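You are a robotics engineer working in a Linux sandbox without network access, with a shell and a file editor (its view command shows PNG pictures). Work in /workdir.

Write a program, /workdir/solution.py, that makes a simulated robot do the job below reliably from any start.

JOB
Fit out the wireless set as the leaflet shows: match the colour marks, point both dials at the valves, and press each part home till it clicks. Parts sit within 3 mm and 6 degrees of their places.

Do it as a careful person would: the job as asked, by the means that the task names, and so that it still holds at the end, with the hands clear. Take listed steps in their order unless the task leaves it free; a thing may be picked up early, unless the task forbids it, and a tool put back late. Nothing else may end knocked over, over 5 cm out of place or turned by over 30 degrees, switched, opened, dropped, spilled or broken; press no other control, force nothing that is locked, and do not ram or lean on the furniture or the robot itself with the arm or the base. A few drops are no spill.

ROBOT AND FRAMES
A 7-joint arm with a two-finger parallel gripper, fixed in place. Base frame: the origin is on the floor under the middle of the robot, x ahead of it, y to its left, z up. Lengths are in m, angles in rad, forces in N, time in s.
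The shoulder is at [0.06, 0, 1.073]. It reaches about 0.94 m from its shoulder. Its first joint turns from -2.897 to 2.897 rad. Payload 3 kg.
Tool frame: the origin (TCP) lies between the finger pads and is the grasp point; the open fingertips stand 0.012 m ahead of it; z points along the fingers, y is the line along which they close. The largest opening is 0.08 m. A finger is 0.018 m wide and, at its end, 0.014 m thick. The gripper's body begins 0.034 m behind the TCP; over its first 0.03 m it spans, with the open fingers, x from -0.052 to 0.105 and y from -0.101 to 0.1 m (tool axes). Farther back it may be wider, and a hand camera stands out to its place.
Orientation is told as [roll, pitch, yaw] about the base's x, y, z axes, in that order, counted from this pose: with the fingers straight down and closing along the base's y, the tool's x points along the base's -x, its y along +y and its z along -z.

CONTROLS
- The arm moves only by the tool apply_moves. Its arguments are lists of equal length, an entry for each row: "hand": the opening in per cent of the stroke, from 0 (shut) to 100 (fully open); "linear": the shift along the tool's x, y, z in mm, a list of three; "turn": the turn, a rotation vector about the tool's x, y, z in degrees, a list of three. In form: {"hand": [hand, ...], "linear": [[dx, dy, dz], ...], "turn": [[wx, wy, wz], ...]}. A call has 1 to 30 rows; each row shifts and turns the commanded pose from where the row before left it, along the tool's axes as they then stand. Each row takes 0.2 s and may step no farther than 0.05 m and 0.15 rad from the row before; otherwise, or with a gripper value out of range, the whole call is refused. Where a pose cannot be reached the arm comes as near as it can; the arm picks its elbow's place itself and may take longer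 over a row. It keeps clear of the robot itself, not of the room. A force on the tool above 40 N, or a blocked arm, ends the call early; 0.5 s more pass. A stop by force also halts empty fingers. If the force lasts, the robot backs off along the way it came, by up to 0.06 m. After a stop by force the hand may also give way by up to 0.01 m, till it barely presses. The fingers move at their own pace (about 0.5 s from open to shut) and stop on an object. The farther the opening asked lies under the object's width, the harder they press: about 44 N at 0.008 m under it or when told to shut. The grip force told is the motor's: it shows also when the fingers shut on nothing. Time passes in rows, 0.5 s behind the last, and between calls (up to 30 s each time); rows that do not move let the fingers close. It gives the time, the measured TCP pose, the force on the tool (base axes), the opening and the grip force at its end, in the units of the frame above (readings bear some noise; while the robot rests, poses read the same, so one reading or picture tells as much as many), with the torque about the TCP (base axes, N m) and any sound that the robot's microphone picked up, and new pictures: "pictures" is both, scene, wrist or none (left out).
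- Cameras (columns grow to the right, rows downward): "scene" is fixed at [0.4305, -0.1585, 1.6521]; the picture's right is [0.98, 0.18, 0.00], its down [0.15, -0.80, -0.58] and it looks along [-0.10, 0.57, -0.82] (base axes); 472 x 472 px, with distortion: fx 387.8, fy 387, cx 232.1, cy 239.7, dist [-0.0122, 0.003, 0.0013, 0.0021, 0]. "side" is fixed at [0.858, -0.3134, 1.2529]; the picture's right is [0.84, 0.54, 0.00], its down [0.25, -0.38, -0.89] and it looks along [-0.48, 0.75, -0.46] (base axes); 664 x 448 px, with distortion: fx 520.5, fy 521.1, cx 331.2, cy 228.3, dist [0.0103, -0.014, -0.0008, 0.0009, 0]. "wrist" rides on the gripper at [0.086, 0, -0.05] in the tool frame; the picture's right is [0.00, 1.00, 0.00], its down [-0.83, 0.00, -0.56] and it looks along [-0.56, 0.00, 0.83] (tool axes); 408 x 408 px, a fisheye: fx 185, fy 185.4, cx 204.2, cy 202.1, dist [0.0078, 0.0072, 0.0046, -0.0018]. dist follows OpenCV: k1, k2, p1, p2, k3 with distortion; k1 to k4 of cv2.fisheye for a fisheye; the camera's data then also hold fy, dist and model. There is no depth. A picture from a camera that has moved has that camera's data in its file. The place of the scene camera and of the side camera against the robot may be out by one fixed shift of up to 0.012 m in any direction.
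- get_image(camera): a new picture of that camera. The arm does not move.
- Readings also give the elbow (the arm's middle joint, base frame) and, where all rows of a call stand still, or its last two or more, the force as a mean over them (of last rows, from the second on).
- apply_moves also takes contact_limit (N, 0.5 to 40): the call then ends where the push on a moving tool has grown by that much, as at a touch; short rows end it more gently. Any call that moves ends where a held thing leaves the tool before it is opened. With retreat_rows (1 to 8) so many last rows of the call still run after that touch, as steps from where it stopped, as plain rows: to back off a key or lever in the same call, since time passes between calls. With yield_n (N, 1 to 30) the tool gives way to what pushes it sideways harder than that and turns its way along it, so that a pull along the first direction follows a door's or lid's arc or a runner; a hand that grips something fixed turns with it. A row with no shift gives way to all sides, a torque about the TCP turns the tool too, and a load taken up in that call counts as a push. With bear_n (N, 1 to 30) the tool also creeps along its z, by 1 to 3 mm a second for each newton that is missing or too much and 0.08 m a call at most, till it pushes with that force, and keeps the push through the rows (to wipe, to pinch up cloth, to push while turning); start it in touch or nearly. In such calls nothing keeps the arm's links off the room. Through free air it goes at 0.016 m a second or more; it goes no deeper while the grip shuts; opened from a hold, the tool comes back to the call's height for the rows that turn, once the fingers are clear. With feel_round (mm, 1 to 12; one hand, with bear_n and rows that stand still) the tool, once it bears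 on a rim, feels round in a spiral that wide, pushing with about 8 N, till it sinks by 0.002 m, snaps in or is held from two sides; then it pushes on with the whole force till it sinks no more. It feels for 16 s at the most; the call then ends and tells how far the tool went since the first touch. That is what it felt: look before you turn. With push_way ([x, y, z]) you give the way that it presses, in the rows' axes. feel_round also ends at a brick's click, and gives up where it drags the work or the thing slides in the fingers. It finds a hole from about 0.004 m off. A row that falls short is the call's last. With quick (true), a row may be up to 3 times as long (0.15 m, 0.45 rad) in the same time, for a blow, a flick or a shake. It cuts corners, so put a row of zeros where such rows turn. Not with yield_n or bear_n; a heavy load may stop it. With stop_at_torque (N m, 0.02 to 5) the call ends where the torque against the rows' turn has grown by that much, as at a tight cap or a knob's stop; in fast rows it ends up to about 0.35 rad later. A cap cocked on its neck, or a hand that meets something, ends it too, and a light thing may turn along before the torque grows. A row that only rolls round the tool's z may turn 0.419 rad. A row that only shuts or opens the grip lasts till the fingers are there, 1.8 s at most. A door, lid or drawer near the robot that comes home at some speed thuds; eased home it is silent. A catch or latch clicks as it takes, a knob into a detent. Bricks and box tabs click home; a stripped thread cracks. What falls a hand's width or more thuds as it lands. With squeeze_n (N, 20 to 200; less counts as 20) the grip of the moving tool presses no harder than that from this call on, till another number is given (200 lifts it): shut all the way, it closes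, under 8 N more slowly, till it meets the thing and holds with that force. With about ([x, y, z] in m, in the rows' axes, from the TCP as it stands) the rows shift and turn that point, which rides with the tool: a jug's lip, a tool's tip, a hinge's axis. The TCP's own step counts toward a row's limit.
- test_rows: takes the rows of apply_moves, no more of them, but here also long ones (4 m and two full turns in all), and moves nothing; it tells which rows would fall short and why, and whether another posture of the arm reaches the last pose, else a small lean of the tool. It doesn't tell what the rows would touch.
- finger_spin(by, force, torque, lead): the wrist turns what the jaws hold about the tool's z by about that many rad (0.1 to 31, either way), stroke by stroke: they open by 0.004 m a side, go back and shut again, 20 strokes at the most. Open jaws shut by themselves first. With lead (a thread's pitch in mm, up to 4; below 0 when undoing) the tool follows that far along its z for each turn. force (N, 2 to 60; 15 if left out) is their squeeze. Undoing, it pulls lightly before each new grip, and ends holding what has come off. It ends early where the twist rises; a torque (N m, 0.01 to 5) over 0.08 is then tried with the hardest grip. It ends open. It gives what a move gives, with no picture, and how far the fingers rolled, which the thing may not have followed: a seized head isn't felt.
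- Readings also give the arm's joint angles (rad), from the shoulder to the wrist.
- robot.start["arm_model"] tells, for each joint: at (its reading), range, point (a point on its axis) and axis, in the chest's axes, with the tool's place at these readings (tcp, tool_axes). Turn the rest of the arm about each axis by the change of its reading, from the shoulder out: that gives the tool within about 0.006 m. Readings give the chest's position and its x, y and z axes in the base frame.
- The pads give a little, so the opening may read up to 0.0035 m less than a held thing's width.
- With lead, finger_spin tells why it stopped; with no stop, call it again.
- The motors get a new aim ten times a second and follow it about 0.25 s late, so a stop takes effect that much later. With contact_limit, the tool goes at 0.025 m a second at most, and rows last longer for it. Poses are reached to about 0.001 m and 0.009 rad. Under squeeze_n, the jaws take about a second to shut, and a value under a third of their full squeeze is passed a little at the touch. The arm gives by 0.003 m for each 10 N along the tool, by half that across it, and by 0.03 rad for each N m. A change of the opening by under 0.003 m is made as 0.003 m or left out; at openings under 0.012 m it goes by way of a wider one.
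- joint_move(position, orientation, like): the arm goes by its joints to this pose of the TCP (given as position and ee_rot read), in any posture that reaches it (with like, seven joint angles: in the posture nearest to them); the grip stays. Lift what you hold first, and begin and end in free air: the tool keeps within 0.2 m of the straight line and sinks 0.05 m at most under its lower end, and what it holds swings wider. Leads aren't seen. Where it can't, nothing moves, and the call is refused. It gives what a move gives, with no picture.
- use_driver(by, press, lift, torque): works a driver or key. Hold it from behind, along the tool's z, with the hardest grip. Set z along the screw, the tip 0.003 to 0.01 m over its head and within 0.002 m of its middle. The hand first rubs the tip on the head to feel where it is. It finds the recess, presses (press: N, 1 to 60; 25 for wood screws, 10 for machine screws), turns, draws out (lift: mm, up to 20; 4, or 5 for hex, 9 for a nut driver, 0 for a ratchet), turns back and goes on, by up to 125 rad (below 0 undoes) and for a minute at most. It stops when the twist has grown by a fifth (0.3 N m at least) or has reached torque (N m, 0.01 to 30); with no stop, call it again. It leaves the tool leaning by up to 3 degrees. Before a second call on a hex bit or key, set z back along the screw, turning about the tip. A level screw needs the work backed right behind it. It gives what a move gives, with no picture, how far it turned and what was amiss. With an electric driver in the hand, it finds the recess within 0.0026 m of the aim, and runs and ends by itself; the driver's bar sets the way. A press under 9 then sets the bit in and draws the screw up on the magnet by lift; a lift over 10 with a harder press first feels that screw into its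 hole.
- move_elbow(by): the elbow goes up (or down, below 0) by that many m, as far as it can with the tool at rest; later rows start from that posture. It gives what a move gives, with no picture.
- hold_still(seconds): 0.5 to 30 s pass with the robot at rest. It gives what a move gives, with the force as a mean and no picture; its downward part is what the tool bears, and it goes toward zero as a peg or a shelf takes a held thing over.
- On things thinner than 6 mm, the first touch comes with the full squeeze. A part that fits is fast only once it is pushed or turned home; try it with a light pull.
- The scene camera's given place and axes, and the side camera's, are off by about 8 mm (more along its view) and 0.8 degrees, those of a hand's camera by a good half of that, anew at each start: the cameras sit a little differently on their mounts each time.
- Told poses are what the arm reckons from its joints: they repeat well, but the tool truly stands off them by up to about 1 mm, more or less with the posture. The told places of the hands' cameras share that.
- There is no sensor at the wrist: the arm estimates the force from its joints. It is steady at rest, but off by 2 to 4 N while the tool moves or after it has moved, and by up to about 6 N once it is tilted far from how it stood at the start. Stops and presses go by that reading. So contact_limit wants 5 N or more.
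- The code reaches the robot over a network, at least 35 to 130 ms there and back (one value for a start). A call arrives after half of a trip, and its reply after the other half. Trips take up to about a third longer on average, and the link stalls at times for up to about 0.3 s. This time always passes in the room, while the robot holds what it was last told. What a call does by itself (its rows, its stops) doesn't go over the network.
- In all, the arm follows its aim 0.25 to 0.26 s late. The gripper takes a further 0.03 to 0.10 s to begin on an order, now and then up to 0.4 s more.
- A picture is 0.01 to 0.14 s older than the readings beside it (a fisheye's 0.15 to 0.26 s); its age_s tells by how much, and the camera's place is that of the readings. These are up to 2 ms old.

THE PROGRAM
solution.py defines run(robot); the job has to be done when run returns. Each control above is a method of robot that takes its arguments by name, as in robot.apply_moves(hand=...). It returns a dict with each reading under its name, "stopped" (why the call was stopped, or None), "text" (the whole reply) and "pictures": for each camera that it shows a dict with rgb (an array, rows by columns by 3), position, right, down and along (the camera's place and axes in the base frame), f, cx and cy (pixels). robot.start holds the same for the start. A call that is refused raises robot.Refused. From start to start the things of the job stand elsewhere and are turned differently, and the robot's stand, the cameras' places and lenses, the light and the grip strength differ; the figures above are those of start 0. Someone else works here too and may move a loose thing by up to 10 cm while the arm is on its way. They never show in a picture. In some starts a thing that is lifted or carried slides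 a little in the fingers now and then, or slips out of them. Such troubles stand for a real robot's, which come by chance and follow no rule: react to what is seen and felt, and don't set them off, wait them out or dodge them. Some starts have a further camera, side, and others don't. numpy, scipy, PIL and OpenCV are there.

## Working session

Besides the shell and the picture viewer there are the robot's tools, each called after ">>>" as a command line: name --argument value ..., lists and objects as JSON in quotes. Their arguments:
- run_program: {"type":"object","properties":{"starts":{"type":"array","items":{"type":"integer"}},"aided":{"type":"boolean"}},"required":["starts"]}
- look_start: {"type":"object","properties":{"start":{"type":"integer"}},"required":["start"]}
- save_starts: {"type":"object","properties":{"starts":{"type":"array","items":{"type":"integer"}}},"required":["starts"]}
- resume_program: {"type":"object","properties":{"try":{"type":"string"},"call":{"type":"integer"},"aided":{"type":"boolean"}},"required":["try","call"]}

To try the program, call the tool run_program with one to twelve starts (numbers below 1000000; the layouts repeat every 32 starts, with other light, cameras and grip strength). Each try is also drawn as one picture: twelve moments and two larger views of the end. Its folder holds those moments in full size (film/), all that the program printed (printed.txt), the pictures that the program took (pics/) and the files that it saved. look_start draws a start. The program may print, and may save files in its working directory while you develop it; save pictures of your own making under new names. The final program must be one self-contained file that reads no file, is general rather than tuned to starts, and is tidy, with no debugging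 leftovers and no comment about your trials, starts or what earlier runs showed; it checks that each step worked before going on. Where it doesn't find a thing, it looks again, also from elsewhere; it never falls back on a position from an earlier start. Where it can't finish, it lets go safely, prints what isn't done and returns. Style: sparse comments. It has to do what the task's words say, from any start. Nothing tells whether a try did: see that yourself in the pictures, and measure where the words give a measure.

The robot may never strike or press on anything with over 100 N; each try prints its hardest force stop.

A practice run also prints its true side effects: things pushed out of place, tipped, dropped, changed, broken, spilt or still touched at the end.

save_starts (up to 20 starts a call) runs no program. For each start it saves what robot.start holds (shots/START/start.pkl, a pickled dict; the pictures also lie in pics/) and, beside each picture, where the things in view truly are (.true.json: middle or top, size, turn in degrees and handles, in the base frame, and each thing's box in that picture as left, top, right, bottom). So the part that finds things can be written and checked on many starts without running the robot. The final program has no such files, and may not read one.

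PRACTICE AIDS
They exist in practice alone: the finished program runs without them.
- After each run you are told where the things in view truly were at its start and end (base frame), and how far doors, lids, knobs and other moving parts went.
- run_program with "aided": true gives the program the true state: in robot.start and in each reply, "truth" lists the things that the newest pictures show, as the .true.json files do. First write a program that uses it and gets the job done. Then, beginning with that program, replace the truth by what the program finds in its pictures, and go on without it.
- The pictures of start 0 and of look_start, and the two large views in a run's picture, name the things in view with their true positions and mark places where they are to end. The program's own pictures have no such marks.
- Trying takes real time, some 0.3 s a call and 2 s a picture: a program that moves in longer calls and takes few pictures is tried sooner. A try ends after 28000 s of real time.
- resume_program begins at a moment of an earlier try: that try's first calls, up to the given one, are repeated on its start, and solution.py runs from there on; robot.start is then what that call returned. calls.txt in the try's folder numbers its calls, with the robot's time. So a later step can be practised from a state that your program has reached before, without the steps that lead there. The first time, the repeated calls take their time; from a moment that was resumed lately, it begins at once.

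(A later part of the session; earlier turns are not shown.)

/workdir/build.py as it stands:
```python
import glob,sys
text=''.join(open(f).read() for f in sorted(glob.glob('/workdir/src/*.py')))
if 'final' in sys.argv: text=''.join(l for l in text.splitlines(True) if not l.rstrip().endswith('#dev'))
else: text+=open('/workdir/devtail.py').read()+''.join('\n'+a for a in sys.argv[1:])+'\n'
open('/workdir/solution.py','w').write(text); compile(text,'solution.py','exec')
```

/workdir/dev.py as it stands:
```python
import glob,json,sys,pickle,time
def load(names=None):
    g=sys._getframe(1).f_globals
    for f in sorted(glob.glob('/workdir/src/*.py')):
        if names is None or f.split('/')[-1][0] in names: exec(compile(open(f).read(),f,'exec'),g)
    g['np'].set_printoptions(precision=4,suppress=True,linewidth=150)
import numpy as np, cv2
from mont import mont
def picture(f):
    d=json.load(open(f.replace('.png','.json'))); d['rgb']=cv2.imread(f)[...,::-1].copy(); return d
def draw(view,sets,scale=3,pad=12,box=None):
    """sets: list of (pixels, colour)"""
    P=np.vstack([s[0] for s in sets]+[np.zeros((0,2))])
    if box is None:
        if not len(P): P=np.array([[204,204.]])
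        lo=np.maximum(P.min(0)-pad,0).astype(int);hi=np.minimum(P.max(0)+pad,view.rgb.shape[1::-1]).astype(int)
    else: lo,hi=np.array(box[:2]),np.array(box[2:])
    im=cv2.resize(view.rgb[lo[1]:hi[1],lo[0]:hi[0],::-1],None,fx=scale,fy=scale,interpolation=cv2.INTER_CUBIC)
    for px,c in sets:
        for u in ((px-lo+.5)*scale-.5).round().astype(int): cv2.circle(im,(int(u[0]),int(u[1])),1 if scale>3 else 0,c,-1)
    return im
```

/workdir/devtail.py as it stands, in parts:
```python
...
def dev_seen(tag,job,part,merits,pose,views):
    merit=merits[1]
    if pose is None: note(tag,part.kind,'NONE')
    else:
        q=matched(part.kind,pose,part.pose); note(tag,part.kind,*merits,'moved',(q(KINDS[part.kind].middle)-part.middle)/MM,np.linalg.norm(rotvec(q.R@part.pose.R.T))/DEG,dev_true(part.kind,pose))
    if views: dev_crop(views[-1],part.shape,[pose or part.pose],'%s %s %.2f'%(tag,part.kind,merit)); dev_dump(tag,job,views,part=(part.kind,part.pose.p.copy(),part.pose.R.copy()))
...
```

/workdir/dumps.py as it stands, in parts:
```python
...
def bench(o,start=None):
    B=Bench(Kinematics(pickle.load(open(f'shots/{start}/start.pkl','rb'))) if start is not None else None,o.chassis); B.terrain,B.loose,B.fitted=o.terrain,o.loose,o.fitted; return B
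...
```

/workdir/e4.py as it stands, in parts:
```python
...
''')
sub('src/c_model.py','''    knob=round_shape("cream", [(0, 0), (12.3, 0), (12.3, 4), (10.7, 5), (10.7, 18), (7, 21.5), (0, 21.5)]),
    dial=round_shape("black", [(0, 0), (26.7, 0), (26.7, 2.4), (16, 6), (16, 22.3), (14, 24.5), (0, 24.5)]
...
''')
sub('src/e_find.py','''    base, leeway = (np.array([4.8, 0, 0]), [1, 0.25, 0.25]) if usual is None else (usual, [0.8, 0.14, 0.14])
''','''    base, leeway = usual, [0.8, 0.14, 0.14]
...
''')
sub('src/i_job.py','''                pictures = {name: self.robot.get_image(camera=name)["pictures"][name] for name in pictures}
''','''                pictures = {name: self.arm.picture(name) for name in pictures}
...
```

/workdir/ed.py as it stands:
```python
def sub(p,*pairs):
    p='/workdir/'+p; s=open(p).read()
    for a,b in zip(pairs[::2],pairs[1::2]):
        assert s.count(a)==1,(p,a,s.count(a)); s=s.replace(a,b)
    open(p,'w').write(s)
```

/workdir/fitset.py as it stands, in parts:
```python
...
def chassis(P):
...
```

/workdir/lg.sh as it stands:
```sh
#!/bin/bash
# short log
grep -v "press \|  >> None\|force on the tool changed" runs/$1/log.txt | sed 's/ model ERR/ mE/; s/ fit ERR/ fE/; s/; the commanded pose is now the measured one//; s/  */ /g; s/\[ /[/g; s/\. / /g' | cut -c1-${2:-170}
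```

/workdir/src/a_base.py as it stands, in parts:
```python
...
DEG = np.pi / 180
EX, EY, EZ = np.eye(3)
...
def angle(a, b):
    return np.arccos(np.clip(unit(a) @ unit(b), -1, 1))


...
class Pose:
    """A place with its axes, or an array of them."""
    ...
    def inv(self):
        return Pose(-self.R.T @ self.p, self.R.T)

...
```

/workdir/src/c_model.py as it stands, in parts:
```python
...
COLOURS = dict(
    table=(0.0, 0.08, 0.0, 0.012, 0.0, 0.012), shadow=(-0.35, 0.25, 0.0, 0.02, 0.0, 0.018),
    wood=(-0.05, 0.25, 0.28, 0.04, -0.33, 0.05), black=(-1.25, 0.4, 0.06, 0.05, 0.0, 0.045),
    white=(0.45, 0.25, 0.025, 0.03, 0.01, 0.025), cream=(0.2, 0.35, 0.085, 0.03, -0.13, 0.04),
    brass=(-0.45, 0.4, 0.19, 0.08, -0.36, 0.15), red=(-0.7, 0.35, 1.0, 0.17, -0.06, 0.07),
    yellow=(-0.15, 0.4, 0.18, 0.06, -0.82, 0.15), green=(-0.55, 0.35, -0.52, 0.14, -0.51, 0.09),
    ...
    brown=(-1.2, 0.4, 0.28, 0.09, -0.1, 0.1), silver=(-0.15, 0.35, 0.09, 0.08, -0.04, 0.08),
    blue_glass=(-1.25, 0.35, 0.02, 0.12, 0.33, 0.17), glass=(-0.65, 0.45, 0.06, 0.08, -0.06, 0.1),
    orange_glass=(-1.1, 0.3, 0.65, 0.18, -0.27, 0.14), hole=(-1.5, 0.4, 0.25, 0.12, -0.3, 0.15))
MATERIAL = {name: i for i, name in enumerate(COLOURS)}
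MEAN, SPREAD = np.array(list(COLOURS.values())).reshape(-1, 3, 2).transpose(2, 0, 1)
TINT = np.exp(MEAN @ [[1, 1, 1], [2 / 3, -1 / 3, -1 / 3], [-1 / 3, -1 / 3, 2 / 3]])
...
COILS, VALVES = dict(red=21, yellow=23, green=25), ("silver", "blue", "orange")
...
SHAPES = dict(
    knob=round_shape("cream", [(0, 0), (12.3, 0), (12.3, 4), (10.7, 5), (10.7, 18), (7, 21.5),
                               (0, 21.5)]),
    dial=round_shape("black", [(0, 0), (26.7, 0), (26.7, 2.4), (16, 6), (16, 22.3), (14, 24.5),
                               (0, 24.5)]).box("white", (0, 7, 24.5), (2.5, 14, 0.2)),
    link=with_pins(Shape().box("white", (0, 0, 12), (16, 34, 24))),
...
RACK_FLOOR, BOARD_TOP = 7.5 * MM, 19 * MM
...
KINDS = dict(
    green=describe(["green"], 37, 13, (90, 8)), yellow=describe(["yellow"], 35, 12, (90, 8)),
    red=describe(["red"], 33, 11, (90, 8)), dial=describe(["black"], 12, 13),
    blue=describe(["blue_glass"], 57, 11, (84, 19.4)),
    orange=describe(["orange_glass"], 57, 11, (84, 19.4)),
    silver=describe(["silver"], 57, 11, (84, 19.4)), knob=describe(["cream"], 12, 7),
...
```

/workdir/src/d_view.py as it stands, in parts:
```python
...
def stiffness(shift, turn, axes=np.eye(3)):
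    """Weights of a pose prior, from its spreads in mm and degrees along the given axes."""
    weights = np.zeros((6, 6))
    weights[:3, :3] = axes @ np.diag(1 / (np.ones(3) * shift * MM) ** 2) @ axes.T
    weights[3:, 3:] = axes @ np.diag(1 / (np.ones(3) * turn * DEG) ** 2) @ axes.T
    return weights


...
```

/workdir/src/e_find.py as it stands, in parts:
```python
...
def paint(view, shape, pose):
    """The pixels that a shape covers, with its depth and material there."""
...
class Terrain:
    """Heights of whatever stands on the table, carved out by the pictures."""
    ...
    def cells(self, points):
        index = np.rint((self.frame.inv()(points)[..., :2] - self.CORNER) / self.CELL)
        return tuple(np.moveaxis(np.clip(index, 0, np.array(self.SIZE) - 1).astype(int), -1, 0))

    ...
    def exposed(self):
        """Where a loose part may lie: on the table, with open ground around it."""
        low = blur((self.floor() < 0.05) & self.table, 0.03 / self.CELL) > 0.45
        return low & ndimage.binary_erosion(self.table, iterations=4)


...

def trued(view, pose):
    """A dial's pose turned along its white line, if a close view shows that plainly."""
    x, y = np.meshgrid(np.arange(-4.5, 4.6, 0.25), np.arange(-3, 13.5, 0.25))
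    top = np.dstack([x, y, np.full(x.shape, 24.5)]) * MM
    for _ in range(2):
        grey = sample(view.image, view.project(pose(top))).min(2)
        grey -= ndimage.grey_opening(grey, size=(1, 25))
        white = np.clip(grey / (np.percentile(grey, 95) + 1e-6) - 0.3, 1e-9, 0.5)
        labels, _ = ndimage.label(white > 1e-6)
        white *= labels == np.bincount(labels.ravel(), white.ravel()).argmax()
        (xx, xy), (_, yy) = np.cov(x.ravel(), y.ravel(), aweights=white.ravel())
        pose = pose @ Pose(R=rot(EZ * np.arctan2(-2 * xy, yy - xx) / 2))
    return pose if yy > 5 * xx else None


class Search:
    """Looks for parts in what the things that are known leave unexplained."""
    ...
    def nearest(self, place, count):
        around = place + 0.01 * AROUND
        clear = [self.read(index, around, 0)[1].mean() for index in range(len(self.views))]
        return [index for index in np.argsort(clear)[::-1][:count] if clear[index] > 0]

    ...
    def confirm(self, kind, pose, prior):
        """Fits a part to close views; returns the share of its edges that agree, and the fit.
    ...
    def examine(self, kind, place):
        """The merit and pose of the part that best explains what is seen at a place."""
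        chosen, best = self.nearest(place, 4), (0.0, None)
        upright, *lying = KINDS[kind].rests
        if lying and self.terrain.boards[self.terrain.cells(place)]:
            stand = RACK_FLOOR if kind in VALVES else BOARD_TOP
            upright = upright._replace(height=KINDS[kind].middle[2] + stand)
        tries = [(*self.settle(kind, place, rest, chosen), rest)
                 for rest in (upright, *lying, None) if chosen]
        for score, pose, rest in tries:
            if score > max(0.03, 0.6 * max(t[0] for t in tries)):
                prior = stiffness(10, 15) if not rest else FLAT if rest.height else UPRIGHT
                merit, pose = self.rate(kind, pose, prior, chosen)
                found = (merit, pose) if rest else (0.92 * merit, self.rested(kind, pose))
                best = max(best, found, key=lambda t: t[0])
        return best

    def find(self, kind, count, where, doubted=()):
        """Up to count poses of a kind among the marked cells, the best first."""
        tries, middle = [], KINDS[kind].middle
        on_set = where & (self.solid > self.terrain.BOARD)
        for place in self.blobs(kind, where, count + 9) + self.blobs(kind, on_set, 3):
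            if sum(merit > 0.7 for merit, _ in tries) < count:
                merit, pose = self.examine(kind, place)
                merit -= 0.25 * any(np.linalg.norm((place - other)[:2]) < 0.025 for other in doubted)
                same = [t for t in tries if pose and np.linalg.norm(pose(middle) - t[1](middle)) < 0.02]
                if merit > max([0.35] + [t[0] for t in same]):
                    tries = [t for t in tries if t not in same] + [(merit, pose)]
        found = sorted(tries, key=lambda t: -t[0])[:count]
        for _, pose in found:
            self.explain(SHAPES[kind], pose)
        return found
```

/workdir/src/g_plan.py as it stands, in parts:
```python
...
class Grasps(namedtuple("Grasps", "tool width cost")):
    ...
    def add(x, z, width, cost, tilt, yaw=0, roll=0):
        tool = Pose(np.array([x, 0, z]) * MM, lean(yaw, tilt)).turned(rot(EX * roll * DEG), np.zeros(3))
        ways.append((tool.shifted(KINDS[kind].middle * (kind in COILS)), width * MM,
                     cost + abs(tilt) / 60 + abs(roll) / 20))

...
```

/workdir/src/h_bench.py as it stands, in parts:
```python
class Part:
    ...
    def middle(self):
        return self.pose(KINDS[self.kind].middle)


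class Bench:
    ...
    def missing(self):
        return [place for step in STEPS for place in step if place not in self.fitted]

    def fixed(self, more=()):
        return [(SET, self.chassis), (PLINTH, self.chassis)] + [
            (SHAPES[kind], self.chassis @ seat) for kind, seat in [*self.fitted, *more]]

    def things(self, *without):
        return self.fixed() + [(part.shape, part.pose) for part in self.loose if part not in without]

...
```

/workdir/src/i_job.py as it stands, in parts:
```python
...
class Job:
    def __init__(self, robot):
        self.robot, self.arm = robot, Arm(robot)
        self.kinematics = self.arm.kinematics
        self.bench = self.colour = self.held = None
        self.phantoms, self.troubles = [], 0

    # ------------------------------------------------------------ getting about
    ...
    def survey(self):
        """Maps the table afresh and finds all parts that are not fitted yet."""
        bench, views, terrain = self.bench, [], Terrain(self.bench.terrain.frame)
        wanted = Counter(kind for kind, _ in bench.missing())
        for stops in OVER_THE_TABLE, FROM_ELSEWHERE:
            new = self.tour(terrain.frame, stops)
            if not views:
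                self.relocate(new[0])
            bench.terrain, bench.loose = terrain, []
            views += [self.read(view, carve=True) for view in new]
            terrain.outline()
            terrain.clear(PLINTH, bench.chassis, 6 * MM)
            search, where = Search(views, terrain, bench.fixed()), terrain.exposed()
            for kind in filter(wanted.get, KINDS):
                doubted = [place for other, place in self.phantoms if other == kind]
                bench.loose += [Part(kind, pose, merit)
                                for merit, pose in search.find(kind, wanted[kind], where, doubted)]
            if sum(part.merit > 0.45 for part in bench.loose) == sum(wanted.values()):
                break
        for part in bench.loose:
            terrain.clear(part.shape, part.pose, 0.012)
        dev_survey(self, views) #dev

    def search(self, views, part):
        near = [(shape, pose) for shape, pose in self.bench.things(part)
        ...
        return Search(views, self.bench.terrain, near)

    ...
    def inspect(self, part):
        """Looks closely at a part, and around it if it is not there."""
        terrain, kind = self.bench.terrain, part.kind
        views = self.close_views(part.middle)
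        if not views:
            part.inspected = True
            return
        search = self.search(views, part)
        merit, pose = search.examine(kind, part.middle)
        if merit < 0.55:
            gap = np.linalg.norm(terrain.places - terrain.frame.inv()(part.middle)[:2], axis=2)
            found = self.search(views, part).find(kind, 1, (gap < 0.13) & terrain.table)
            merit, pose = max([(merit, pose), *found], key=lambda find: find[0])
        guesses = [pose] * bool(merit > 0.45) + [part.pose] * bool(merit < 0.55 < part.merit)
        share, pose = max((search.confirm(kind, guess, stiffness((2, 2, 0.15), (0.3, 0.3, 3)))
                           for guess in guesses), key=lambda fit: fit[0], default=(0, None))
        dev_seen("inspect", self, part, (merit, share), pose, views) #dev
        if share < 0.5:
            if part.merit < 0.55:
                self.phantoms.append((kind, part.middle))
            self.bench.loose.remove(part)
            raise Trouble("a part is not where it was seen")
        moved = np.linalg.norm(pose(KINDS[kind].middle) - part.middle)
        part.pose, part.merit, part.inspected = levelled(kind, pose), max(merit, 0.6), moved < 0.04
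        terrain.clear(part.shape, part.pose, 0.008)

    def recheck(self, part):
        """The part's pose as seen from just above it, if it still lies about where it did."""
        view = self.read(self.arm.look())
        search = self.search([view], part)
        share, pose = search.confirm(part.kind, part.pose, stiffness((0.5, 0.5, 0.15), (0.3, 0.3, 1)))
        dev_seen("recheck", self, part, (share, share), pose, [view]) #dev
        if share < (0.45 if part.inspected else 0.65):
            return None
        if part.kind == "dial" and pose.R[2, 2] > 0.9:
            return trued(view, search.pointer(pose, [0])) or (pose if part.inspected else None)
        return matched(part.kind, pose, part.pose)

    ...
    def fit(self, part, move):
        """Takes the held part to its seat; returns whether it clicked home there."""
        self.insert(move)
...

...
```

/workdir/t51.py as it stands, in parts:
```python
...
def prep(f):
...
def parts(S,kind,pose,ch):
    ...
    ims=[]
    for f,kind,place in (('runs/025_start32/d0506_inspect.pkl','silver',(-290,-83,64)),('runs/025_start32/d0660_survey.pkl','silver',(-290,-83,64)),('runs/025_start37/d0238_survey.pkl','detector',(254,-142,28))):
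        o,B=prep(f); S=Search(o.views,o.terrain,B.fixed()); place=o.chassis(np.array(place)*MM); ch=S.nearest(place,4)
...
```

View /workdir/v/a.png

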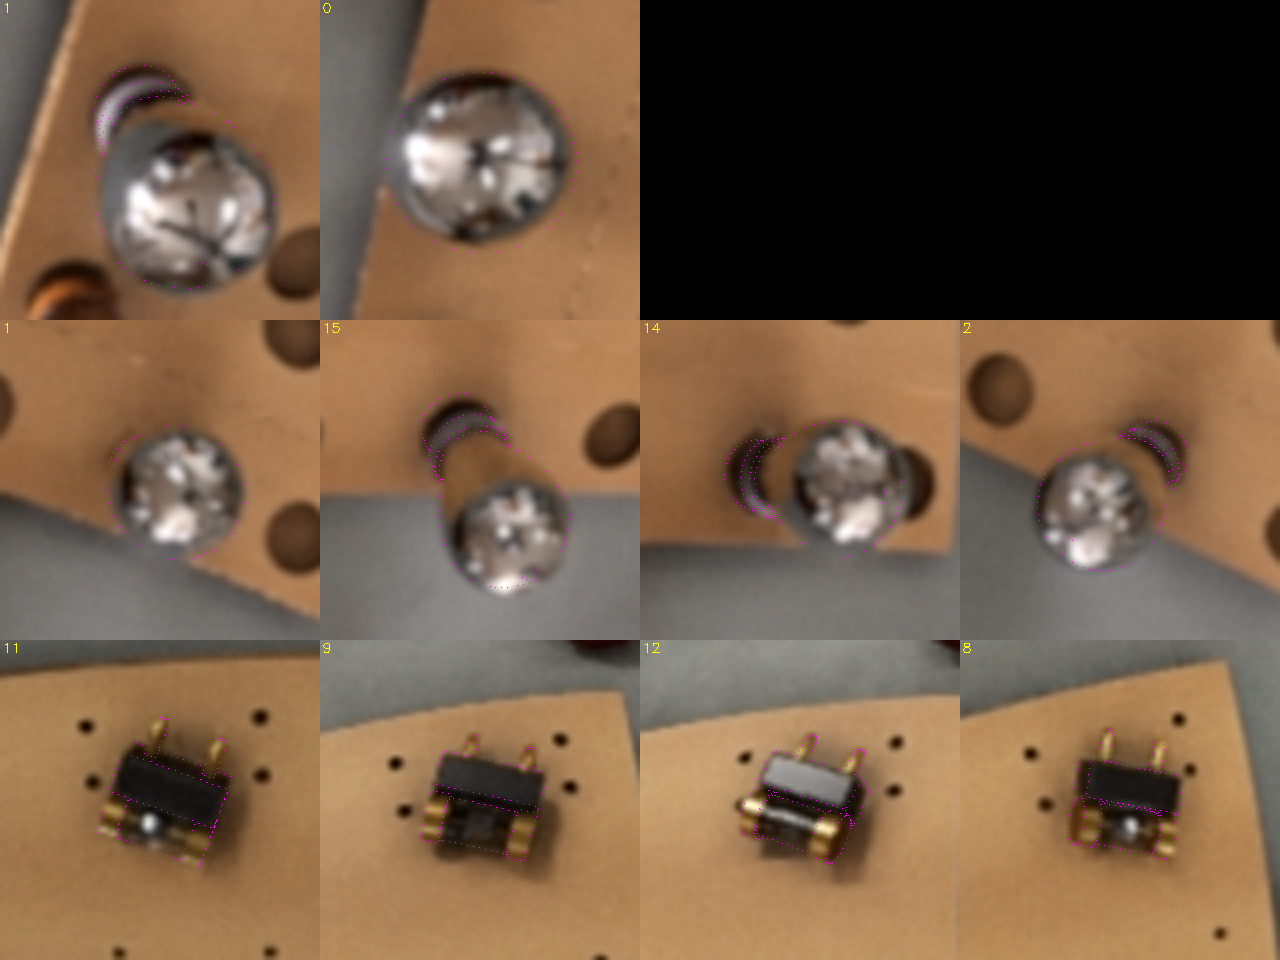

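```bash
cd /workdir; nproc; grep -h " inspect " runs/02[1245]_*/log.txt | grep -v NONE | awk '{e=$0; sub(/.*ERR \[/,"",e); sub(/\].*/,"",e); split(e,a," "); d=sqrt(a[1]^2+a[2]^2+a[3]^2); print $4,$5,$6,d}' > /tmp/in.txt; wc -l /tmp/in.txt; awk '$2<0.52 || $3<0.62 || $4>5' /tmp/in.txt | sort; grep -h " inspect .*NONE" runs/02[1245]_*/log.txt; echo; grep -h " recheck " runs/02[1245]_*/log.txt | awk '{e=$0; sub(/.*ERR \[/,"",e); sub(/\].*/,"",e); split(e,a," "); d=sqrt(a[1]^2+a[2]^2+a[3]^2); print $4,$5,d}' | awk '$2<0.58|| $3>4' | sort | column -c 160
```

```text
2
535 /tmp/in.txt
blue 0.0 0.0 186.313
blue 0.46 0.71 3.45398
blue 0.49 0.72 2.3388
blue 0.51 0.69 1.72047
detector 0.46 0.83 1.56205
detector 0.48 0.73 3.54683
detector 0.48 0.85 1.04881
detector 0.48 0.88 1.98746
dial 0.24 0.03 1374.74
dial 0.4 0.12 41.8784
dial 0.52 0.53 16.6376
dial 0.57 0.53 19.0738
dial 0.57 0.59 19.3282
dial 0.59 0.63 15.812
dial 0.9 0.99 1549.19
green 0.45 0.86 0.877496
green 0.49 0.77 0.67082
green 0.51 0.87 0.282843
link 0.46 0.34 556.592
link 0.71 0.87 1189.73
orange 0.0 0.47 121.461
orange 0.48 0.87 1.11803
orange 0.49 0.86 0.969536
orange 0.49 0.9 1.0247
orange 0.51 0.81 1.10905
orange 0.51 0.84 1.3
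orange 0.51 0.88 0.848528
orange 0.51 0.88 1.36382
red 0.65 0.74 7.05691
silver 0.47 0.61 0.7
silver 0.48 0.29 14.0638
silver 0.48 0.5 1.27671
silver 0.49 0.59 2.12368
silver 0.49 0.6 1.56205
silver 0.5 0.64 3.05941
silver 0.5 0.66 0.316228
silver 0.51 0.65 1.62481
silver 0.52 0.55 1.82209
silver 0.52 0.6 1.82757
silver 0.53 0.6 0.223607
silver 0.53 0.6 1.9
silver 0.58 0.56 2.06398
silver 0.58 0.59 2.30651
silver 0.59 0.69 5.61961
silver 0.67 0.59 0.678233
yellow 0.41 0.8 1.00499
yellow 0.47 0.8 0.984886
yellow 0.48 0.8 1.08167
yellow 0.48 0.81 0.547723
 441 1616 inspect link NONE
 665 2626 inspect link NONE
 607 1956 inspect silver NONE
 756 2342 inspect silver NONE
bash: column: command not found
```

```bash
cd /workdir; grep -h " recheck " runs/02[1245]_*/log.txt | awk '{e=$0; sub(/.*ERR \[/,"",e); sub(/\].*/,"",e); split(e,a," "); d=sqrt(a[1]^2+a[2]^2+a[3]^2); printf "%s %s %.1f\n",$4,$5,d}' > /tmp/re.txt; wc -l /tmp/re.txt; awk '$2<0.58|| $3>4' /tmp/re.txt | sort | paste - - - - - -; grep " inspect dial 0.5" runs/02[1245]_*/log.txt | cut -c1-150; grep "1549\|1189\| 0.9 0.99\|0.71 0.87" runs/02[1245]_*/log.txt | grep inspect | cut -c1-150; ./lg.sh 025_start35 200 | grep -B8 -A4 "did not go"; ./lg.sh 025_start42 200 | grep -B12 -A8 "did not go"
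```

```text
1178 /tmp/re.txt
blue 0.13 18.9	blue 0.26 3.7	blue 0.27 4.3	blue 0.29 6.0	blue 0.29 6.8	blue 0.3 7.5
blue 0.33 7.0	blue 0.34 4.7	blue 0.4 3.5	blue 0.44 3.9	blue 0.45 3.1	blue 0.48 0.5
blue 0.49 2.8	blue 0.52 2.2	blue 0.56 1.3	blue 0.57 1.8	blue 0.7 4.7	detector 0.02 53.2
detector 0.07 66.1	detector 0.51 3.0	dial 0.0 63.8	dial 0.0 78.1	dial 0.05 73.1	dial 0.06 61.6
dial 0.09 32.7	dial 0.33 16.4	dial 0.49 19.1	dial 0.54 15.7	dial 0.55 19.0	dial 0.77 1574.5
green 0.83 4.4	knob 0.0 54.4	knob 0.0 57.2	knob 0.0 67.9	knob 0.0 83.6	knob 0.0 84.7
knob 0.0 90.7	knob 0.0 93.6	knob 0.0 96.9	knob 0.0 97.8	knob 0.05 70.2	knob 0.52 0.8
knob 0.56 0.9	link 0.03 57.8	link 0.1 29.9	link 0.24 6.9	link 0.35 6.2	link 0.38 4.2
link 0.4 3.4	link 0.44 4.4	link 0.49 1.3	link 0.9 1212.0	orange 0.2 9.7	orange 0.24 6.4
orange 0.25 10.7	orange 0.3 6.8	orange 0.4 3.1	orange 0.46 4.2	orange 0.46 8.0	orange 0.5 1.2
orange 0.53 4.7	orange 0.66 4.3	red 0.86 7.4	silver 0.24 8.2	silver 0.28 7.7	silver 0.35 8.9
silver 0.37 0.9	silver 0.37 1.6	silver 0.37 6.0	silver 0.38 1.4	silver 0.4 6.2	silver 0.41 4.9
silver 0.43 1.2	silver 0.44 0.3	silver 0.44 2.1	silver 0.44 3.9	silver 0.45 3.9	silver 0.5 0.7
silver 0.5 1.2	silver 0.51 0.7	silver 0.51 1.7	silver 0.52 3.9	silver 0.53 0.9	silver 0.54 0.6
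silver 0.54 1.5	silver 0.54 2.4	silver 0.55 0.7	silver 0.55 1.0	silver 0.55 1.7	silver 0.56 0.7
silver 0.57 0.3	silver 0.57 0.4	silver 0.57 2.7	silver 0.66 5.6		
runs/022_start19/log.txt: 314 1628 inspect dial 0.52 0.53 moved [25.6  5.3  1. ] 140.68 ERR [-6.4  4.1 14.8] tilt 36/180
runs/022_start19/log.txt: 327 1661 inspect dial 0.59 0.63 moved [  1.5 -12.6  -2.5] 63.51 ERR [-4.9 -8.5 12.4] tilt 54/180
runs/022_start19/log.txt: 347 1706 inspect dial 0.57 0.53 moved [23.1 17.7  4.2] 101.02 ERR [-4.  -8.5 16.6] tilt 38/180
runs/022_start19/log.txt: 366 1752 inspect dial 0.57 0.59 moved [-13.2  14.8   0.1] 45.28 ERR [-6.2 -7.5 16.7] tilt 56/180
runs/022_start19/log.txt: 289 1522 inspect dial 0.9 0.99 moved [-0.2 -0.   0.4] 31.69 
runs/024_start30/log.txt: 337 1141 inspect link 0.71 0.87 moved [ 0.8  0.1 -0.5] 2.08 
 449 1683 inspect green 0.61 0.83 moved [0 0 -0.5] 8.69 ERR [2.4 -0.9 0.6] tilt 36/37
 449 1684 PLAN fit green [27 16 82.] -> [-14 5.] c0.1 (az-11 ln21 cam-21) (az180 ln15 cam+15)
 453 1697 recheck green 0.85 0.85 moved [-0.2 0.1 0 ] 0.28 ERR [2.2 -0.8 0.7] tilt 36/37
 458 1708 gripped 48.3 50.0 [0.2 -0.6 -0.2] [-0.4 -0.9 -0.4]
 463 1722 align green 0.74 d [0.6 0.3 0.2] [-0.2 0 0 ] set 0.79 [-0.1 0.1 -0.3] mE [1.5 0.2 0.5] tilt 0/8 fE [1.3 -0.4 0.5] tilt 0/8
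 465 1729 try 12.03 [-2.8 -1.3 10.8]
 466 1760 >> stopped in row 1: it sank and bears again, or is held from two sides [] [-0.8 0.5 0.7] w 47.6
 466 1760 felt [6 0.6 1.2] [-0.8 0.5 0.7]
 470 1768 TROUBLE it did not go into its socket
 475 1787 put [0.1 0.7 3.9] [-0.8 -0.2 1.3]
 512 1835 relocate 0.8 [-0.2 -0.2 0 ] [-0 -0 0.]
 512 1897 survey 10 gre(-106,-204)71 yel(373,44)77 red(260,-357)77 blu(-224,-85)56 ora(-408,-116)60 sil(-292,84)72 sil(-323,-157)63 sil(-257,-157)60
 512 1898 PLAN fit green [-106 -204 8.] -> [-14 5.] c1.1 (az-19 ln35 cam-35) (az180 ln55 cam+55)
 434 1533 recheck red 0.69 0.69 moved [-0 0.5 0.1] 0.93 ERR [1 0.3 0.3] tilt 83/83
 437 1539 gripped 65.5 66.72 [-0.1 0 -0.3] [-1.4 -0.7 -0.8]
 442 1560 put [-0.5 0.4 0.5] [-0.7 -1.4 -0.6]
 444 1570 PLAN stage red [-14 -200 12.] -> [-7 -203.] c11.1 (az-37 ln20 cam-20) (az-48 ln32 cam-32)
 452 1587 inspect red 0.61 0.82 moved [0.6 -2.6 -3.7] 11.95 ERR [0.5 -0.3 0.3] tilt 90/90
 452 1588 PLAN fit red [-12 -201 8.] -> [-122 5.] c5.0 (az-151 ln49 cam+49) (az-155 ln46 cam-37)
 457 1601 recheck red 0.92 0.92 moved [-1.1 0.2 0.1] 0.92 ERR [-0.6 -0.4 0.4] tilt 90/90
 462 1609 gripped 40.3 42.0 [-0.1 -0.1 -0.4] [-1 -0.3 -0.5]
 468 1631 align red 0.73 d [-0.2 0.3 -0.3] [-0.4 -0 0.1] set 0.59 [-0.3 -1 0.1] mE [-0.4 -1 1 ] tilt 0/3 fE [-0.5 -0.9 1.4] tilt 0/3
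 470 1640 try 13.07 [-3.2 -2.9 14.7]
 471 1685 >> stopped in row 1: it sank and bears again, or is held from two sides [] [-0.9 0.4 0.2] w 40.0
 471 1685 felt [3.9 6.2 2.6] [-0.9 0.4 0.2]
 475 1693 TROUBLE it did not go into its socket
 482 1731 put [0.4 -0 7.3] [-1.9 -0.7 -1.1]
 519 1786 relocate 0.77 [-0.6 -0.4 -0 ] [-0 0 -0.]
 540 1956 survey 17 red(7,-199)62 blu(-224,-87)48 ora(-337,77)78 sil(-251,15)73 sil(-422,-129)60 sil(-258,-160)52
 540 1957 PLAN fit red [7 -199 8.] -> [-122 5.] c1.4 (az-22 ln35 cam-35) (az180 ln55 cam+55)
 540 1960 travel 3
 547 1998 inspect red 0.62 0.88 moved [-0.4 -1.2 -0 ] 2.71 ERR [0.1 -0.2 0.2] tilt 90/90
 547 1998 PLAN fit red [7 -200 8.] -> [-122 5.] c0.9 (az-24 ln30 cam-30) (az180 ln60 cam+60)
 551 2006 recheck red 0.87 0.87 moved [-0.3 0.9 0.3] 0.41 ERR [-0.3 0.7 0.4] tilt 90/90
```

```bash
cd /workdir; cat > e5.py <<'EOF'
from ed import sub
sub('src/e_find.py','''        upright, *lying = KINDS[kind].rests
        if lying and self.terrain.boards[self.terrain.cells(place)]:
            stand = RACK_FLOOR if kind in VALVES else BOARD_TOP
            upright = upright._replace(height=KINDS[kind].middle[2] + stand)
''','''        (upright, *lying), cell = KINDS[kind].rests, self.terrain.cells(place)
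        if lying and self.terrain.boards[cell]:
            stand = RACK_FLOOR if kind in VALVES else BOARD_TOP
            upright = upright._replace(height=KINDS[kind].middle[2] + stand)
            raised = [rest._replace(height=rest.height + BOARD_TOP) for rest in lying]
            lying = raised if self.solid[cell] else raised + lying
''','''                merit -= 0.25 * any(np.linalg.norm((place - other)[:2]) < 0.025 for other in doubted)
                same = [t for t in tries if pose and np.linalg.norm(pose(middle) - t[1](middle)) < 0.02]
                if merit > max([0.35] + [t[0] for t in same]):
                    tries = [t for t in tries if t not in same] + [(merit, pose)]
''','''                if merit > 0.3:
                    merit -= 0.2 * count_near(doubted, pose(middle))
                    same = [t for t in tries if np.linalg.norm(pose(middle) - t[1](middle)) < 0.02]
                    if all(merit > t[0] for t in same):
                        tries = [t for t in tries if t not in same] + [(merit, pose)]
''','''        """Up to count poses of a kind among the marked cells, the best first."""
''','''        """Up to count poses of a kind among the marked cells, those at doubted places last."""
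''','''def trued(view, pose):''','''def count_near(places, place):
    return sum(np.linalg.norm((place - other)[:2]) < 0.025 for other in places)


def trued(view, pose):''')
sub('src/i_job.py','''        self.phantoms, self.troubles = [], 0
''','''        self.doubted, self.troubles = {kind: [] for kind in KINDS}, 0
''','''                doubted = [place for other, place in self.phantoms if other == kind]
                bench.loose += [Part(kind, pose, merit)
                                for merit, pose in search.find(kind, wanted[kind], where, doubted)]
''','''                found = search.find(kind, wanted[kind], where, self.doubted[kind])
                bench.loose += [Part(kind, pose, merit) for merit, pose in found]
''','''        guesses = [pose] * bool(merit > 0.45) + [part.pose] * bool(merit < 0.55 < part.merit)
        share, pose = max((search.confirm(kind, guess, stiffness((2, 2, 0.15), (0.3, 0.3, 3)))
                           for guess in guesses), key=lambda fit: fit[0], default=(0, None))
        dev_seen("inspect", self, part, (merit, share), pose, views) #dev
        if share < 0.5:
            if part.merit < 0.55:
                self.phantoms.append((kind, part.middle))
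''','''        leeway = 0.05 * min(count_near(self.doubted[kind], part.middle), 2)  # nothing better was found
        prior, fits = stiffness((2, 2, 0.15), (0.3, 0.3, 3)), [(0, None)]
        if merit > 0.42 - leeway:
            fits.append(search.confirm(kind, pose, prior))
        if 0.2 < merit < 0.55 < part.merit:
            fits.append(search.confirm(kind, part.pose, prior))
        share, pose = max(fits, key=lambda fit: fit[0])
        dev_seen("inspect", self, part, (merit, share), pose, views) #dev
        if share < 0.46 - leeway:
            if part.merit < 0.55:
                self.doubted[kind].append(part.middle)
''','''        if share < (0.45 if part.inspected else 0.65):
            return None
''','''        racked = part.kind in VALVES and part.pose.R[2, 2] > 0.99
        if share < (0.65 if not part.inspected else 0.3 if racked else 0.45):
            return None
''')
EOF
python3 e5.py; cat > t52.py <<'EOF'
from t51 import *
fs=sorted(glob.glob('runs/02[45]_*/d*_survey.pkl')); k=int(sys.argv[1]); seen=set()
for f in fs[k::2]:
    d=pickle.load(open(f,'rb')); T=Terrain(Pose(*d['frame'])); boards=d['terrain'][1]
    c=[i for i,(kind,p,R,m) in enumerate(d['loose']) if kind not in ('knob','dial') and boards[T.cells(Pose(p,R)(KINDS[kind].middle))] and R[2,2]<.95 and (f.split('/')[1],kind,round(p[0],2)) not in seen]
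    if '37/d02' in f or '37/d03' in f: c=[-1]
    if not c: continue
    o,B=prep(f)
    for i in c:
        if i<0: S=Search(o.views,o.terrain,B.things()); print(o.name,[(round(m,2),o.chassis.inv()(p(KINDS['detector'].middle))*1000) for m,p in S.find('detector',1,o.terrain.exposed())],flush=True); continue
        part=o.loose[i]; seen.add((f.split('/')[1],part.kind,round(part.pose.p[0],2))); S=Search(o.views,o.terrain,B.things(part)); m,p=S.examine(part.kind,part.middle+[.002,-.002,0])
        print(o.name,part.kind,round(part.merit,2),round(m,2),(p(KINDS[part.kind].middle)-part.middle)*1000,round(angle(p.R[:,2],part.pose.R[:,2])/DEG),'tilt',round(angle(EZ,part.pose.R[:,2])/DEG),'z',round((part.middle-o.chassis.p)[2]*1000),flush=True)
EOF
(python3 t52.py 0 > /tmp/a0 2>&1 & python3 t52.py 1 > /tmp/a1 2>&1; wait); cat /tmp/a0 /tmp/a1
```

```text
025/37:0238 [(np.float64(0.34), array([562.7, -66.1,  34.4]))]
025/37:0344 [(np.float64(0.36), array([ 253.7, -142.1,   27.2]))]
025/37:0450 detector 0.44 0.39 [0.  0.2 0.4] 2 tilt 83 z 28
025/37:0291 [(np.float64(0.33), array([ 253.7, -141.9,   27.2]))]
025/37:0397 [(np.float64(0.35), array([ 253.5, -141.8,   27.2]))]
```

```bash
cd /workdir; cat > t53.py <<'EOF'
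from t51 import *
np.set_printoptions(precision=2,suppress=True,linewidth=170)
def show(o,kind,pose,S):
    ch=S.nearest(pose(KINDS[kind].middle),4); print(o.name,kind,parts(S,kind,pose,ch))
    C={}
    for i in ch:
        v=o.views[i]; at,d,m=paint(v,SHAPES[kind],pose)
        for k in np.unique(m): C.setdefault(k,[]).append(np.c_[v.colour[at][m==k]/[1,2,2],v.evidence[(m,*at)][m==k],S.claimed[i][at][m==k]])
    for k,c in C.items(): c=np.vstack(c); print('  ',list(COLOURS)[k],len(c),'med',np.median(c[:,:3],0),'sd',c[:,:3].std(0),'ev',c[:,3].mean().round(2),'model',MEAN[k],SPREAD[k])
o,B=prep('runs/025_start37/d0450_survey.pkl'); part=[p for p in o.loose if p.kind=='detector'][0]; show(o,'detector',part.pose,Search(o.views,o.terrain,B.things(part)))
for f in ['runs/025_start37/d0048_survey.pkl','runs/025_start42/d0048_survey.pkl','runs/025_start32/d0048_survey.pkl']:
    if not os.path.exists(f): f=sorted(glob.glob(f[:-17]+'/d*_survey.pkl'))[0]
    o,B=prep(f); part=[p for p in o.loose if p.kind=='detector'][0]; show(o,'detector',part.pose,Search(o.views,o.terrain,B.things(part)))
EOF
python3 t53.py; for k in det lin red yel gre sil blu ora kno dia; do echo -n "$k "; grep -h " survey " runs/02[1245]_*/log.txt | grep -o "$k([^)]*)[0-9]*" | sed 's/.*)//' | sort -n | awk '{a[NR]=$1} END{print NR,a[1],a[int(NR*.02)+1],a[int(NR*.1)],a[int(NR*.5)],a[NR]}'; done
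```

```text
025/37:0450 detector {'score': np.float64(0.17), 'share': np.float64(0.64), 'lenient': np.float64(0.88), 'apart': np.float64(0.97)}
   black 1200 med [-1.1   0.12 -0.03] sd [0.47 0.09 0.14] ev 0.02 model [-1.25  0.06  0.  ] [0.4  0.05 0.04]
   brass 684 med [-0.38  0.29 -0.49] sd [0.41 0.08 0.14] ev 0.4 model [-0.45  0.19 -0.36] [0.4  0.08 0.15]
   glass 688 med [-1.    0.22 -0.21] sd [0.46 0.11 0.21] ev -0.31 model [-0.65  0.06 -0.06] [0.45 0.08 0.1 ]
025/37:0048 detector {'score': np.float64(0.65), 'share': np.float64(0.73), 'lenient': np.float64(0.87), 'apart': np.float64(0.96)}
   black 675 med [-1.22  0.07 -0.01] sd [0.37 0.06 0.08] ev 0.6 model [-1.25  0.06  0.  ] [0.4  0.05 0.04]
   brass 424 med [-0.56  0.21 -0.36] sd [0.37 0.08 0.16] ev 0.57 model [-0.45  0.19 -0.36] [0.4  0.08 0.15]
   glass 426 med [-1.04  0.09 -0.08] sd [0.42 0.09 0.17] ev 0.07 model [-0.65  0.06 -0.06] [0.45 0.08 0.1 ]
025/42:0066 detector {'score': np.float64(0.33), 'share': np.float64(0.32), 'lenient': np.float64(0.63), 'apart': np.float64(0.72)}
   black 556 med [-1.29  0.12 -0.04] sd [0.39 0.07 0.12] ev 0.31 model [-1.25  0.06  0.  ] [0.4  0.05 0.04]
   brass 427 med [-0.64  0.15 -0.14] sd [0.34 0.12 0.17] ev -0.11 model [-0.45  0.19 -0.36] [0.4  0.08 0.15]
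   glass 272 med [-0.79  0.12 -0.13] sd [0.31 0.11 0.1 ] ev 0.34 model [-0.65  0.06 -0.06] [0.45 0.08 0.1 ]
025/32:0048 detector {'score': np.float64(0.54), 'share': np.float64(0.49), 'lenient': np.float64(0.81), 'apart': np.float64(0.96)}
   black 746 med [-1.08  0.08 -0.02] sd [0.33 0.06 0.1 ] ev 0.41 model [-1.25  0.06  0.  ] [0.4  0.05 0.04]
   brass 426 med [-0.35  0.21 -0.36] sd [0.33 0.07 0.16] ev 0.65 model [-0.45  0.19 -0.36] [0.4  0.08 0.15]
   glass 422 med [-0.74  0.09 -0.08] sd [0.36 0.1  0.18] ev -0.1 model [-0.65  0.06 -0.06] [0.45 0.08 0.1 ]
det 59 35 41 52 63 77
lin 131 41 45 65 75 85
red 81 47 50 58 71 82
yel 83 56 57 60 69 81
gre 81 53 57 59 71 81
sil 280 39 46 52 60 87
blu 96 46 46 48 64 91
ora 91 44 45 50 61 87
kno 144 77 78 84 91 96
dia 102 81 84 90 95 99
```

```bash
cd /workdir; cat > t54.py <<'EOF'
from t51 import *
import dumps
new=int(sys.argv[1])
if new:
    for name,v in dict(glass=(-0.9,.45,.11,.11,-.11,.15),black=(-1.22,.4,.08,.055,-.01,.055),brass=(-.45,.4,.21,.085,-.38,.15)).items():
        MEAN[MATERIAL[name]]=v[::2]; SPREAD[MATERIAL[name]]=v[1::2]
    TINT[:]=np.exp(MEAN @ [[1, 1, 1], [2 / 3, -1 / 3, -1 / 3], [-1 / 3, -1 / 3, 2 / 3]])
fs=[sorted(glob.glob(d+'/d*_survey.pkl'))[0] for d in sorted(glob.glob('runs/025_start*'))]+['runs/025_start37/d0238_survey.pkl','runs/025_start37/d0291_survey.pkl']+sorted(glob.glob('runs/025_start3[356]/d0[23]*_survey.pkl'))
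for f in fs:
    o,B=prep(f)
    if not any(k=='detector' for k,_ in B.missing()): continue
    S=Search(o.views,o.terrain,B.things(*[p for p in o.loose if p.kind=='detector'])); r=S.find('detector',3,o.terrain.exposed())
    print(o.name,len(o.views),[(round(float(m),2),*(o.chassis.inv()(p(KINDS['detector'].middle))*1000).round().astype(int).tolist()) for m,p in r],flush=True)
EOF
(python3 t54.py 0 > /tmp/a0 2>&1 & python3 t54.py 1 > /tmp/a1 2>&1; wait); cat /tmp/a0; echo; cat /tmp/a1
```

```text
025/32:0048 10 [(0.57, 38, -271, 8)]
025/33:0048 10 [(0.72, 231, -281, 9), (0.32, -398, -176, 14)]
025/34:0048 10 [(0.6, 380, -319, 8), (0.31, 565, -68, 39)]
025/35:0048 10 [(0.64, 395, -60, 8), (0.34, -430, -129, 9), (0.31, 564, -68, 37)]
025/36:0069 17 [(0.6, 83, -228, 9)]
025/37:0048 10 [(0.77, 434, -191, 8)]
025/38:0048 10 [(0.73, 47, -166, 9), (0.38, 565, -67, 38)]
025/39:0048 10 [(0.74, 237, -271, 9)]
025/40:0048 10 [(0.74, -37, -272, 8), (0.43, -231, -202, 8), (0.33, 563, -68, 37)]
025/41:0048 10 [(0.61, 253, -213, 9)]
025/42:0066 17 [(0.35, 307, 51, 8)]
025/43:0048 10 [(0.52, 378, 84, 8)]
025/37:0238 17 [(0.34, 563, -66, 34), (0.32, 254, -142, 27)]
025/37:0291 17 [(0.33, 254, -142, 27), (0.31, 561, -66, 37)]
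025/33:0208 10 [(0.69, 231, -280, 9)]
025/35:0208 10 [(0.46, 437, -138, 15)]
025/35:0277 17 [(0.62, 382, -193, 8)]
025/36:0258 17 [(0.65, 82, -219, 9), (0.32, -282, -268, 9)]

025/32:0048 10 [(0.65, 38, -271, 8)]
025/33:0048 10 [(0.74, 231, -281, 9), (0.31, 562, -71, 39)]
025/34:0048 10 [(0.64, 380, -319, 8), (0.36, 561, -69, 38), (0.32, -199, -144, 8)]
025/35:0048 10 [(0.65, 395, -60, 8)]
025/36:0069 17 [(0.52, 83, -228, 9)]
025/37:0048 10 [(0.8, 434, -191, 8), (0.32, 560, -72, 40)]
025/38:0048 10 [(0.73, 47, -166, 9), (0.35, 565, -67, 35)]
025/39:0048 10 [(0.74, 237, -271, 9), (0.3, -105, 136, 8)]
025/40:0048 10 [(0.74, -37, -272, 8), (0.4, -229, -201, 8)]
025/41:0048 10 [(0.55, 253, -214, 11)]
025/42:0066 17 [(0.57, 320, 45, 8), (0.31, 561, -65, 38)]
025/43:0048 10 [(0.51, 378, 84, 8)]
025/37:0238 17 [(0.5, 254, -142, 27), (0.36, 559, -71, 38)]
025/37:0291 17 [(0.49, 254, -142, 27), (0.33, 561, -71, 41)]
025/33:0208 10 [(0.7, 231, -280, 9), (0.3, 560, -71, 41)]
025/35:0208 10 [(0.54, 437, -138, 15), (0.32, 564, -69, 38)]
025/35:0277 17 [(0.59, 383, -193, 8), (0.31, -402, -145, 9)]
025/36:0258 17 [(0.64, 82, -219, 9), (0.38, -280, -266, 9), (0.33, 557, -71, 39)]
```

```bash
cd /workdir; python3 - <<'EOF'
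from ed import sub
sub('src/c_model.py','black=(-1.25, 0.4, 0.06, 0.05, 0.0, 0.045)','black=(-1.22, 0.4, 0.08, 0.055, -0.01, 0.055)',
'brass=(-0.45, 0.4, 0.19, 0.08, -0.36, 0.15)','brass=(-0.45, 0.4, 0.21, 0.085, -0.38, 0.15)',
'glass=(-0.65, 0.45, 0.06, 0.08, -0.06, 0.1)','glass=(-0.9, 0.45, 0.11, 0.11, -0.11, 0.15)')
EOF
cat > t55.py <<'EOF'
from t51 import *
for f in sys.argv[1:]:
    o,B=prep(f); S=Search(o.views,o.terrain,B.fixed()); w=Counter(k for k,_ in B.missing()); out=[]
    for kind in filter(w.get,KINDS):
        for m,p in S.find(kind,w[kind],o.terrain.exposed()):
            c=p(KINDS[kind].middle); old=min([q for q in o.loose if q.kind==kind],key=lambda q:np.linalg.norm(q.middle-c),default=None)
            out.append('%s %.2f'%(kind[:3],m)+(' (%.2f %.1f)'%(old.merit,np.linalg.norm(old.middle-c)*1000) if old else ' new'))
    print(o.name,*out,flush=True)
EOF
(python3 t55.py runs/025_start32/d0660_survey.pkl runs/025_start42/d0066_survey.pkl runs/025_start36/d0069_survey.pkl > /tmp/a0 2>&1 & python3 t55.py runs/025_start32/d0048_survey.pkl runs/025_start40/d0048_survey.pkl runs/025_start34/d0048_survey.pkl > /tmp/a1 2>&1; wait); cat /tmp/a0 /tmp/a1; python3 build.py
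```

```text
025/32:0660 sil 0.52 new
025/42:0066 gre 0.66 (0.66 0.0) yel 0.63 (0.62 0.0) red 0.47 (0.47 0.4) dia 0.90 (0.90 0.0) dia 0.85 (0.85 0.0) blu 0.47 (0.47 0.1) ora 0.75 (0.76 0.0) sil 0.71 (0.71 0.0) sil 0.60 (0.58 0.0) sil 0.52 (0.53 0.0) kno 0.88 (0.88 0.0) kno 0.83 (0.83 0.0) kno 0.77 (0.77 0.0) lin 0.72 (0.72 0.1) lin 0.70 (0.70 0.0) det 0.57 (0.35 14.4)
025/36:0069 gre 0.73 (0.72 0.0) yel 0.68 (0.67 0.0) red 0.70 (0.69 0.0) dia 0.95 (0.96 0.0) dia 0.94 (0.94 0.0) blu 0.49 (0.47 0.0) ora 0.50 (0.52 3.8) sil 0.68 (0.68 0.0) sil 0.56 (0.57 0.0) sil 0.56 (0.56 0.2) kno 0.89 (0.89 0.0) kno 0.89 (0.88 0.0) kno 0.84 (0.84 0.0) lin 0.75 (0.76 0.0) lin 0.69 (0.70 0.0) det 0.52 (0.60 0.1)
025/32:0048 gre 0.66 (0.66 0.0) yel 0.61 (0.59 0.0) red 0.61 (0.60 0.0) dia 0.94 (0.94 0.0) dia 0.88 (0.88 0.0) blu 0.79 (0.79 0.0) ora 0.50 (0.50 0.0) sil 0.74 (0.74 0.0) sil 0.53 (0.53 0.0) sil 0.49 (0.49 0.0) kno 0.85 (0.85 0.0) kno 0.81 (0.81 0.0) kno 0.78 (0.78 0.0) lin 0.74 (0.74 0.0) lin 0.63 (0.63 0.0) det 0.65 (0.57 0.3)
025/40:0048 gre 0.74 (0.74 0.0) yel 0.67 (0.66 0.0) red 0.73 (0.73 0.0) dia 0.99 (0.99 0.0) dia 0.90 (0.91 0.0) blu 0.47 (0.46 0.1) ora 0.49 (0.50 0.1) sil 0.74 (0.73 0.0) sil 0.71 (0.69 0.2) sil 0.55 (0.55 0.0) kno 0.91 (0.91 0.0) kno 0.87 (0.87 0.0) kno 0.87 (0.86 0.0) lin 0.84 (0.84 0.0) lin 0.82 (0.82 0.0) det 0.74 (0.74 0.0)
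025/34:0048 gre 0.80 (0.80 0.0) yel 0.78 (0.78 0.0) red 0.77 (0.77 0.0) dia 0.96 (0.96 0.0) dia 0.95 (0.95 0.0) blu 0.81 (0.81 0.0) ora 0.68 (0.68 0.0) sil 0.79 (0.78 0.0) sil 0.67 (0.66 0.1) sil 0.59 (0.55 0.0) kno 0.92 (0.92 0.0) kno 0.89 (0.89 0.0) kno 0.85 (0.85 0.0) lin 0.77 (0.77 0.0) lin 0.68 (0.69 0.0) det 0.64 (0.60 0.0)
```

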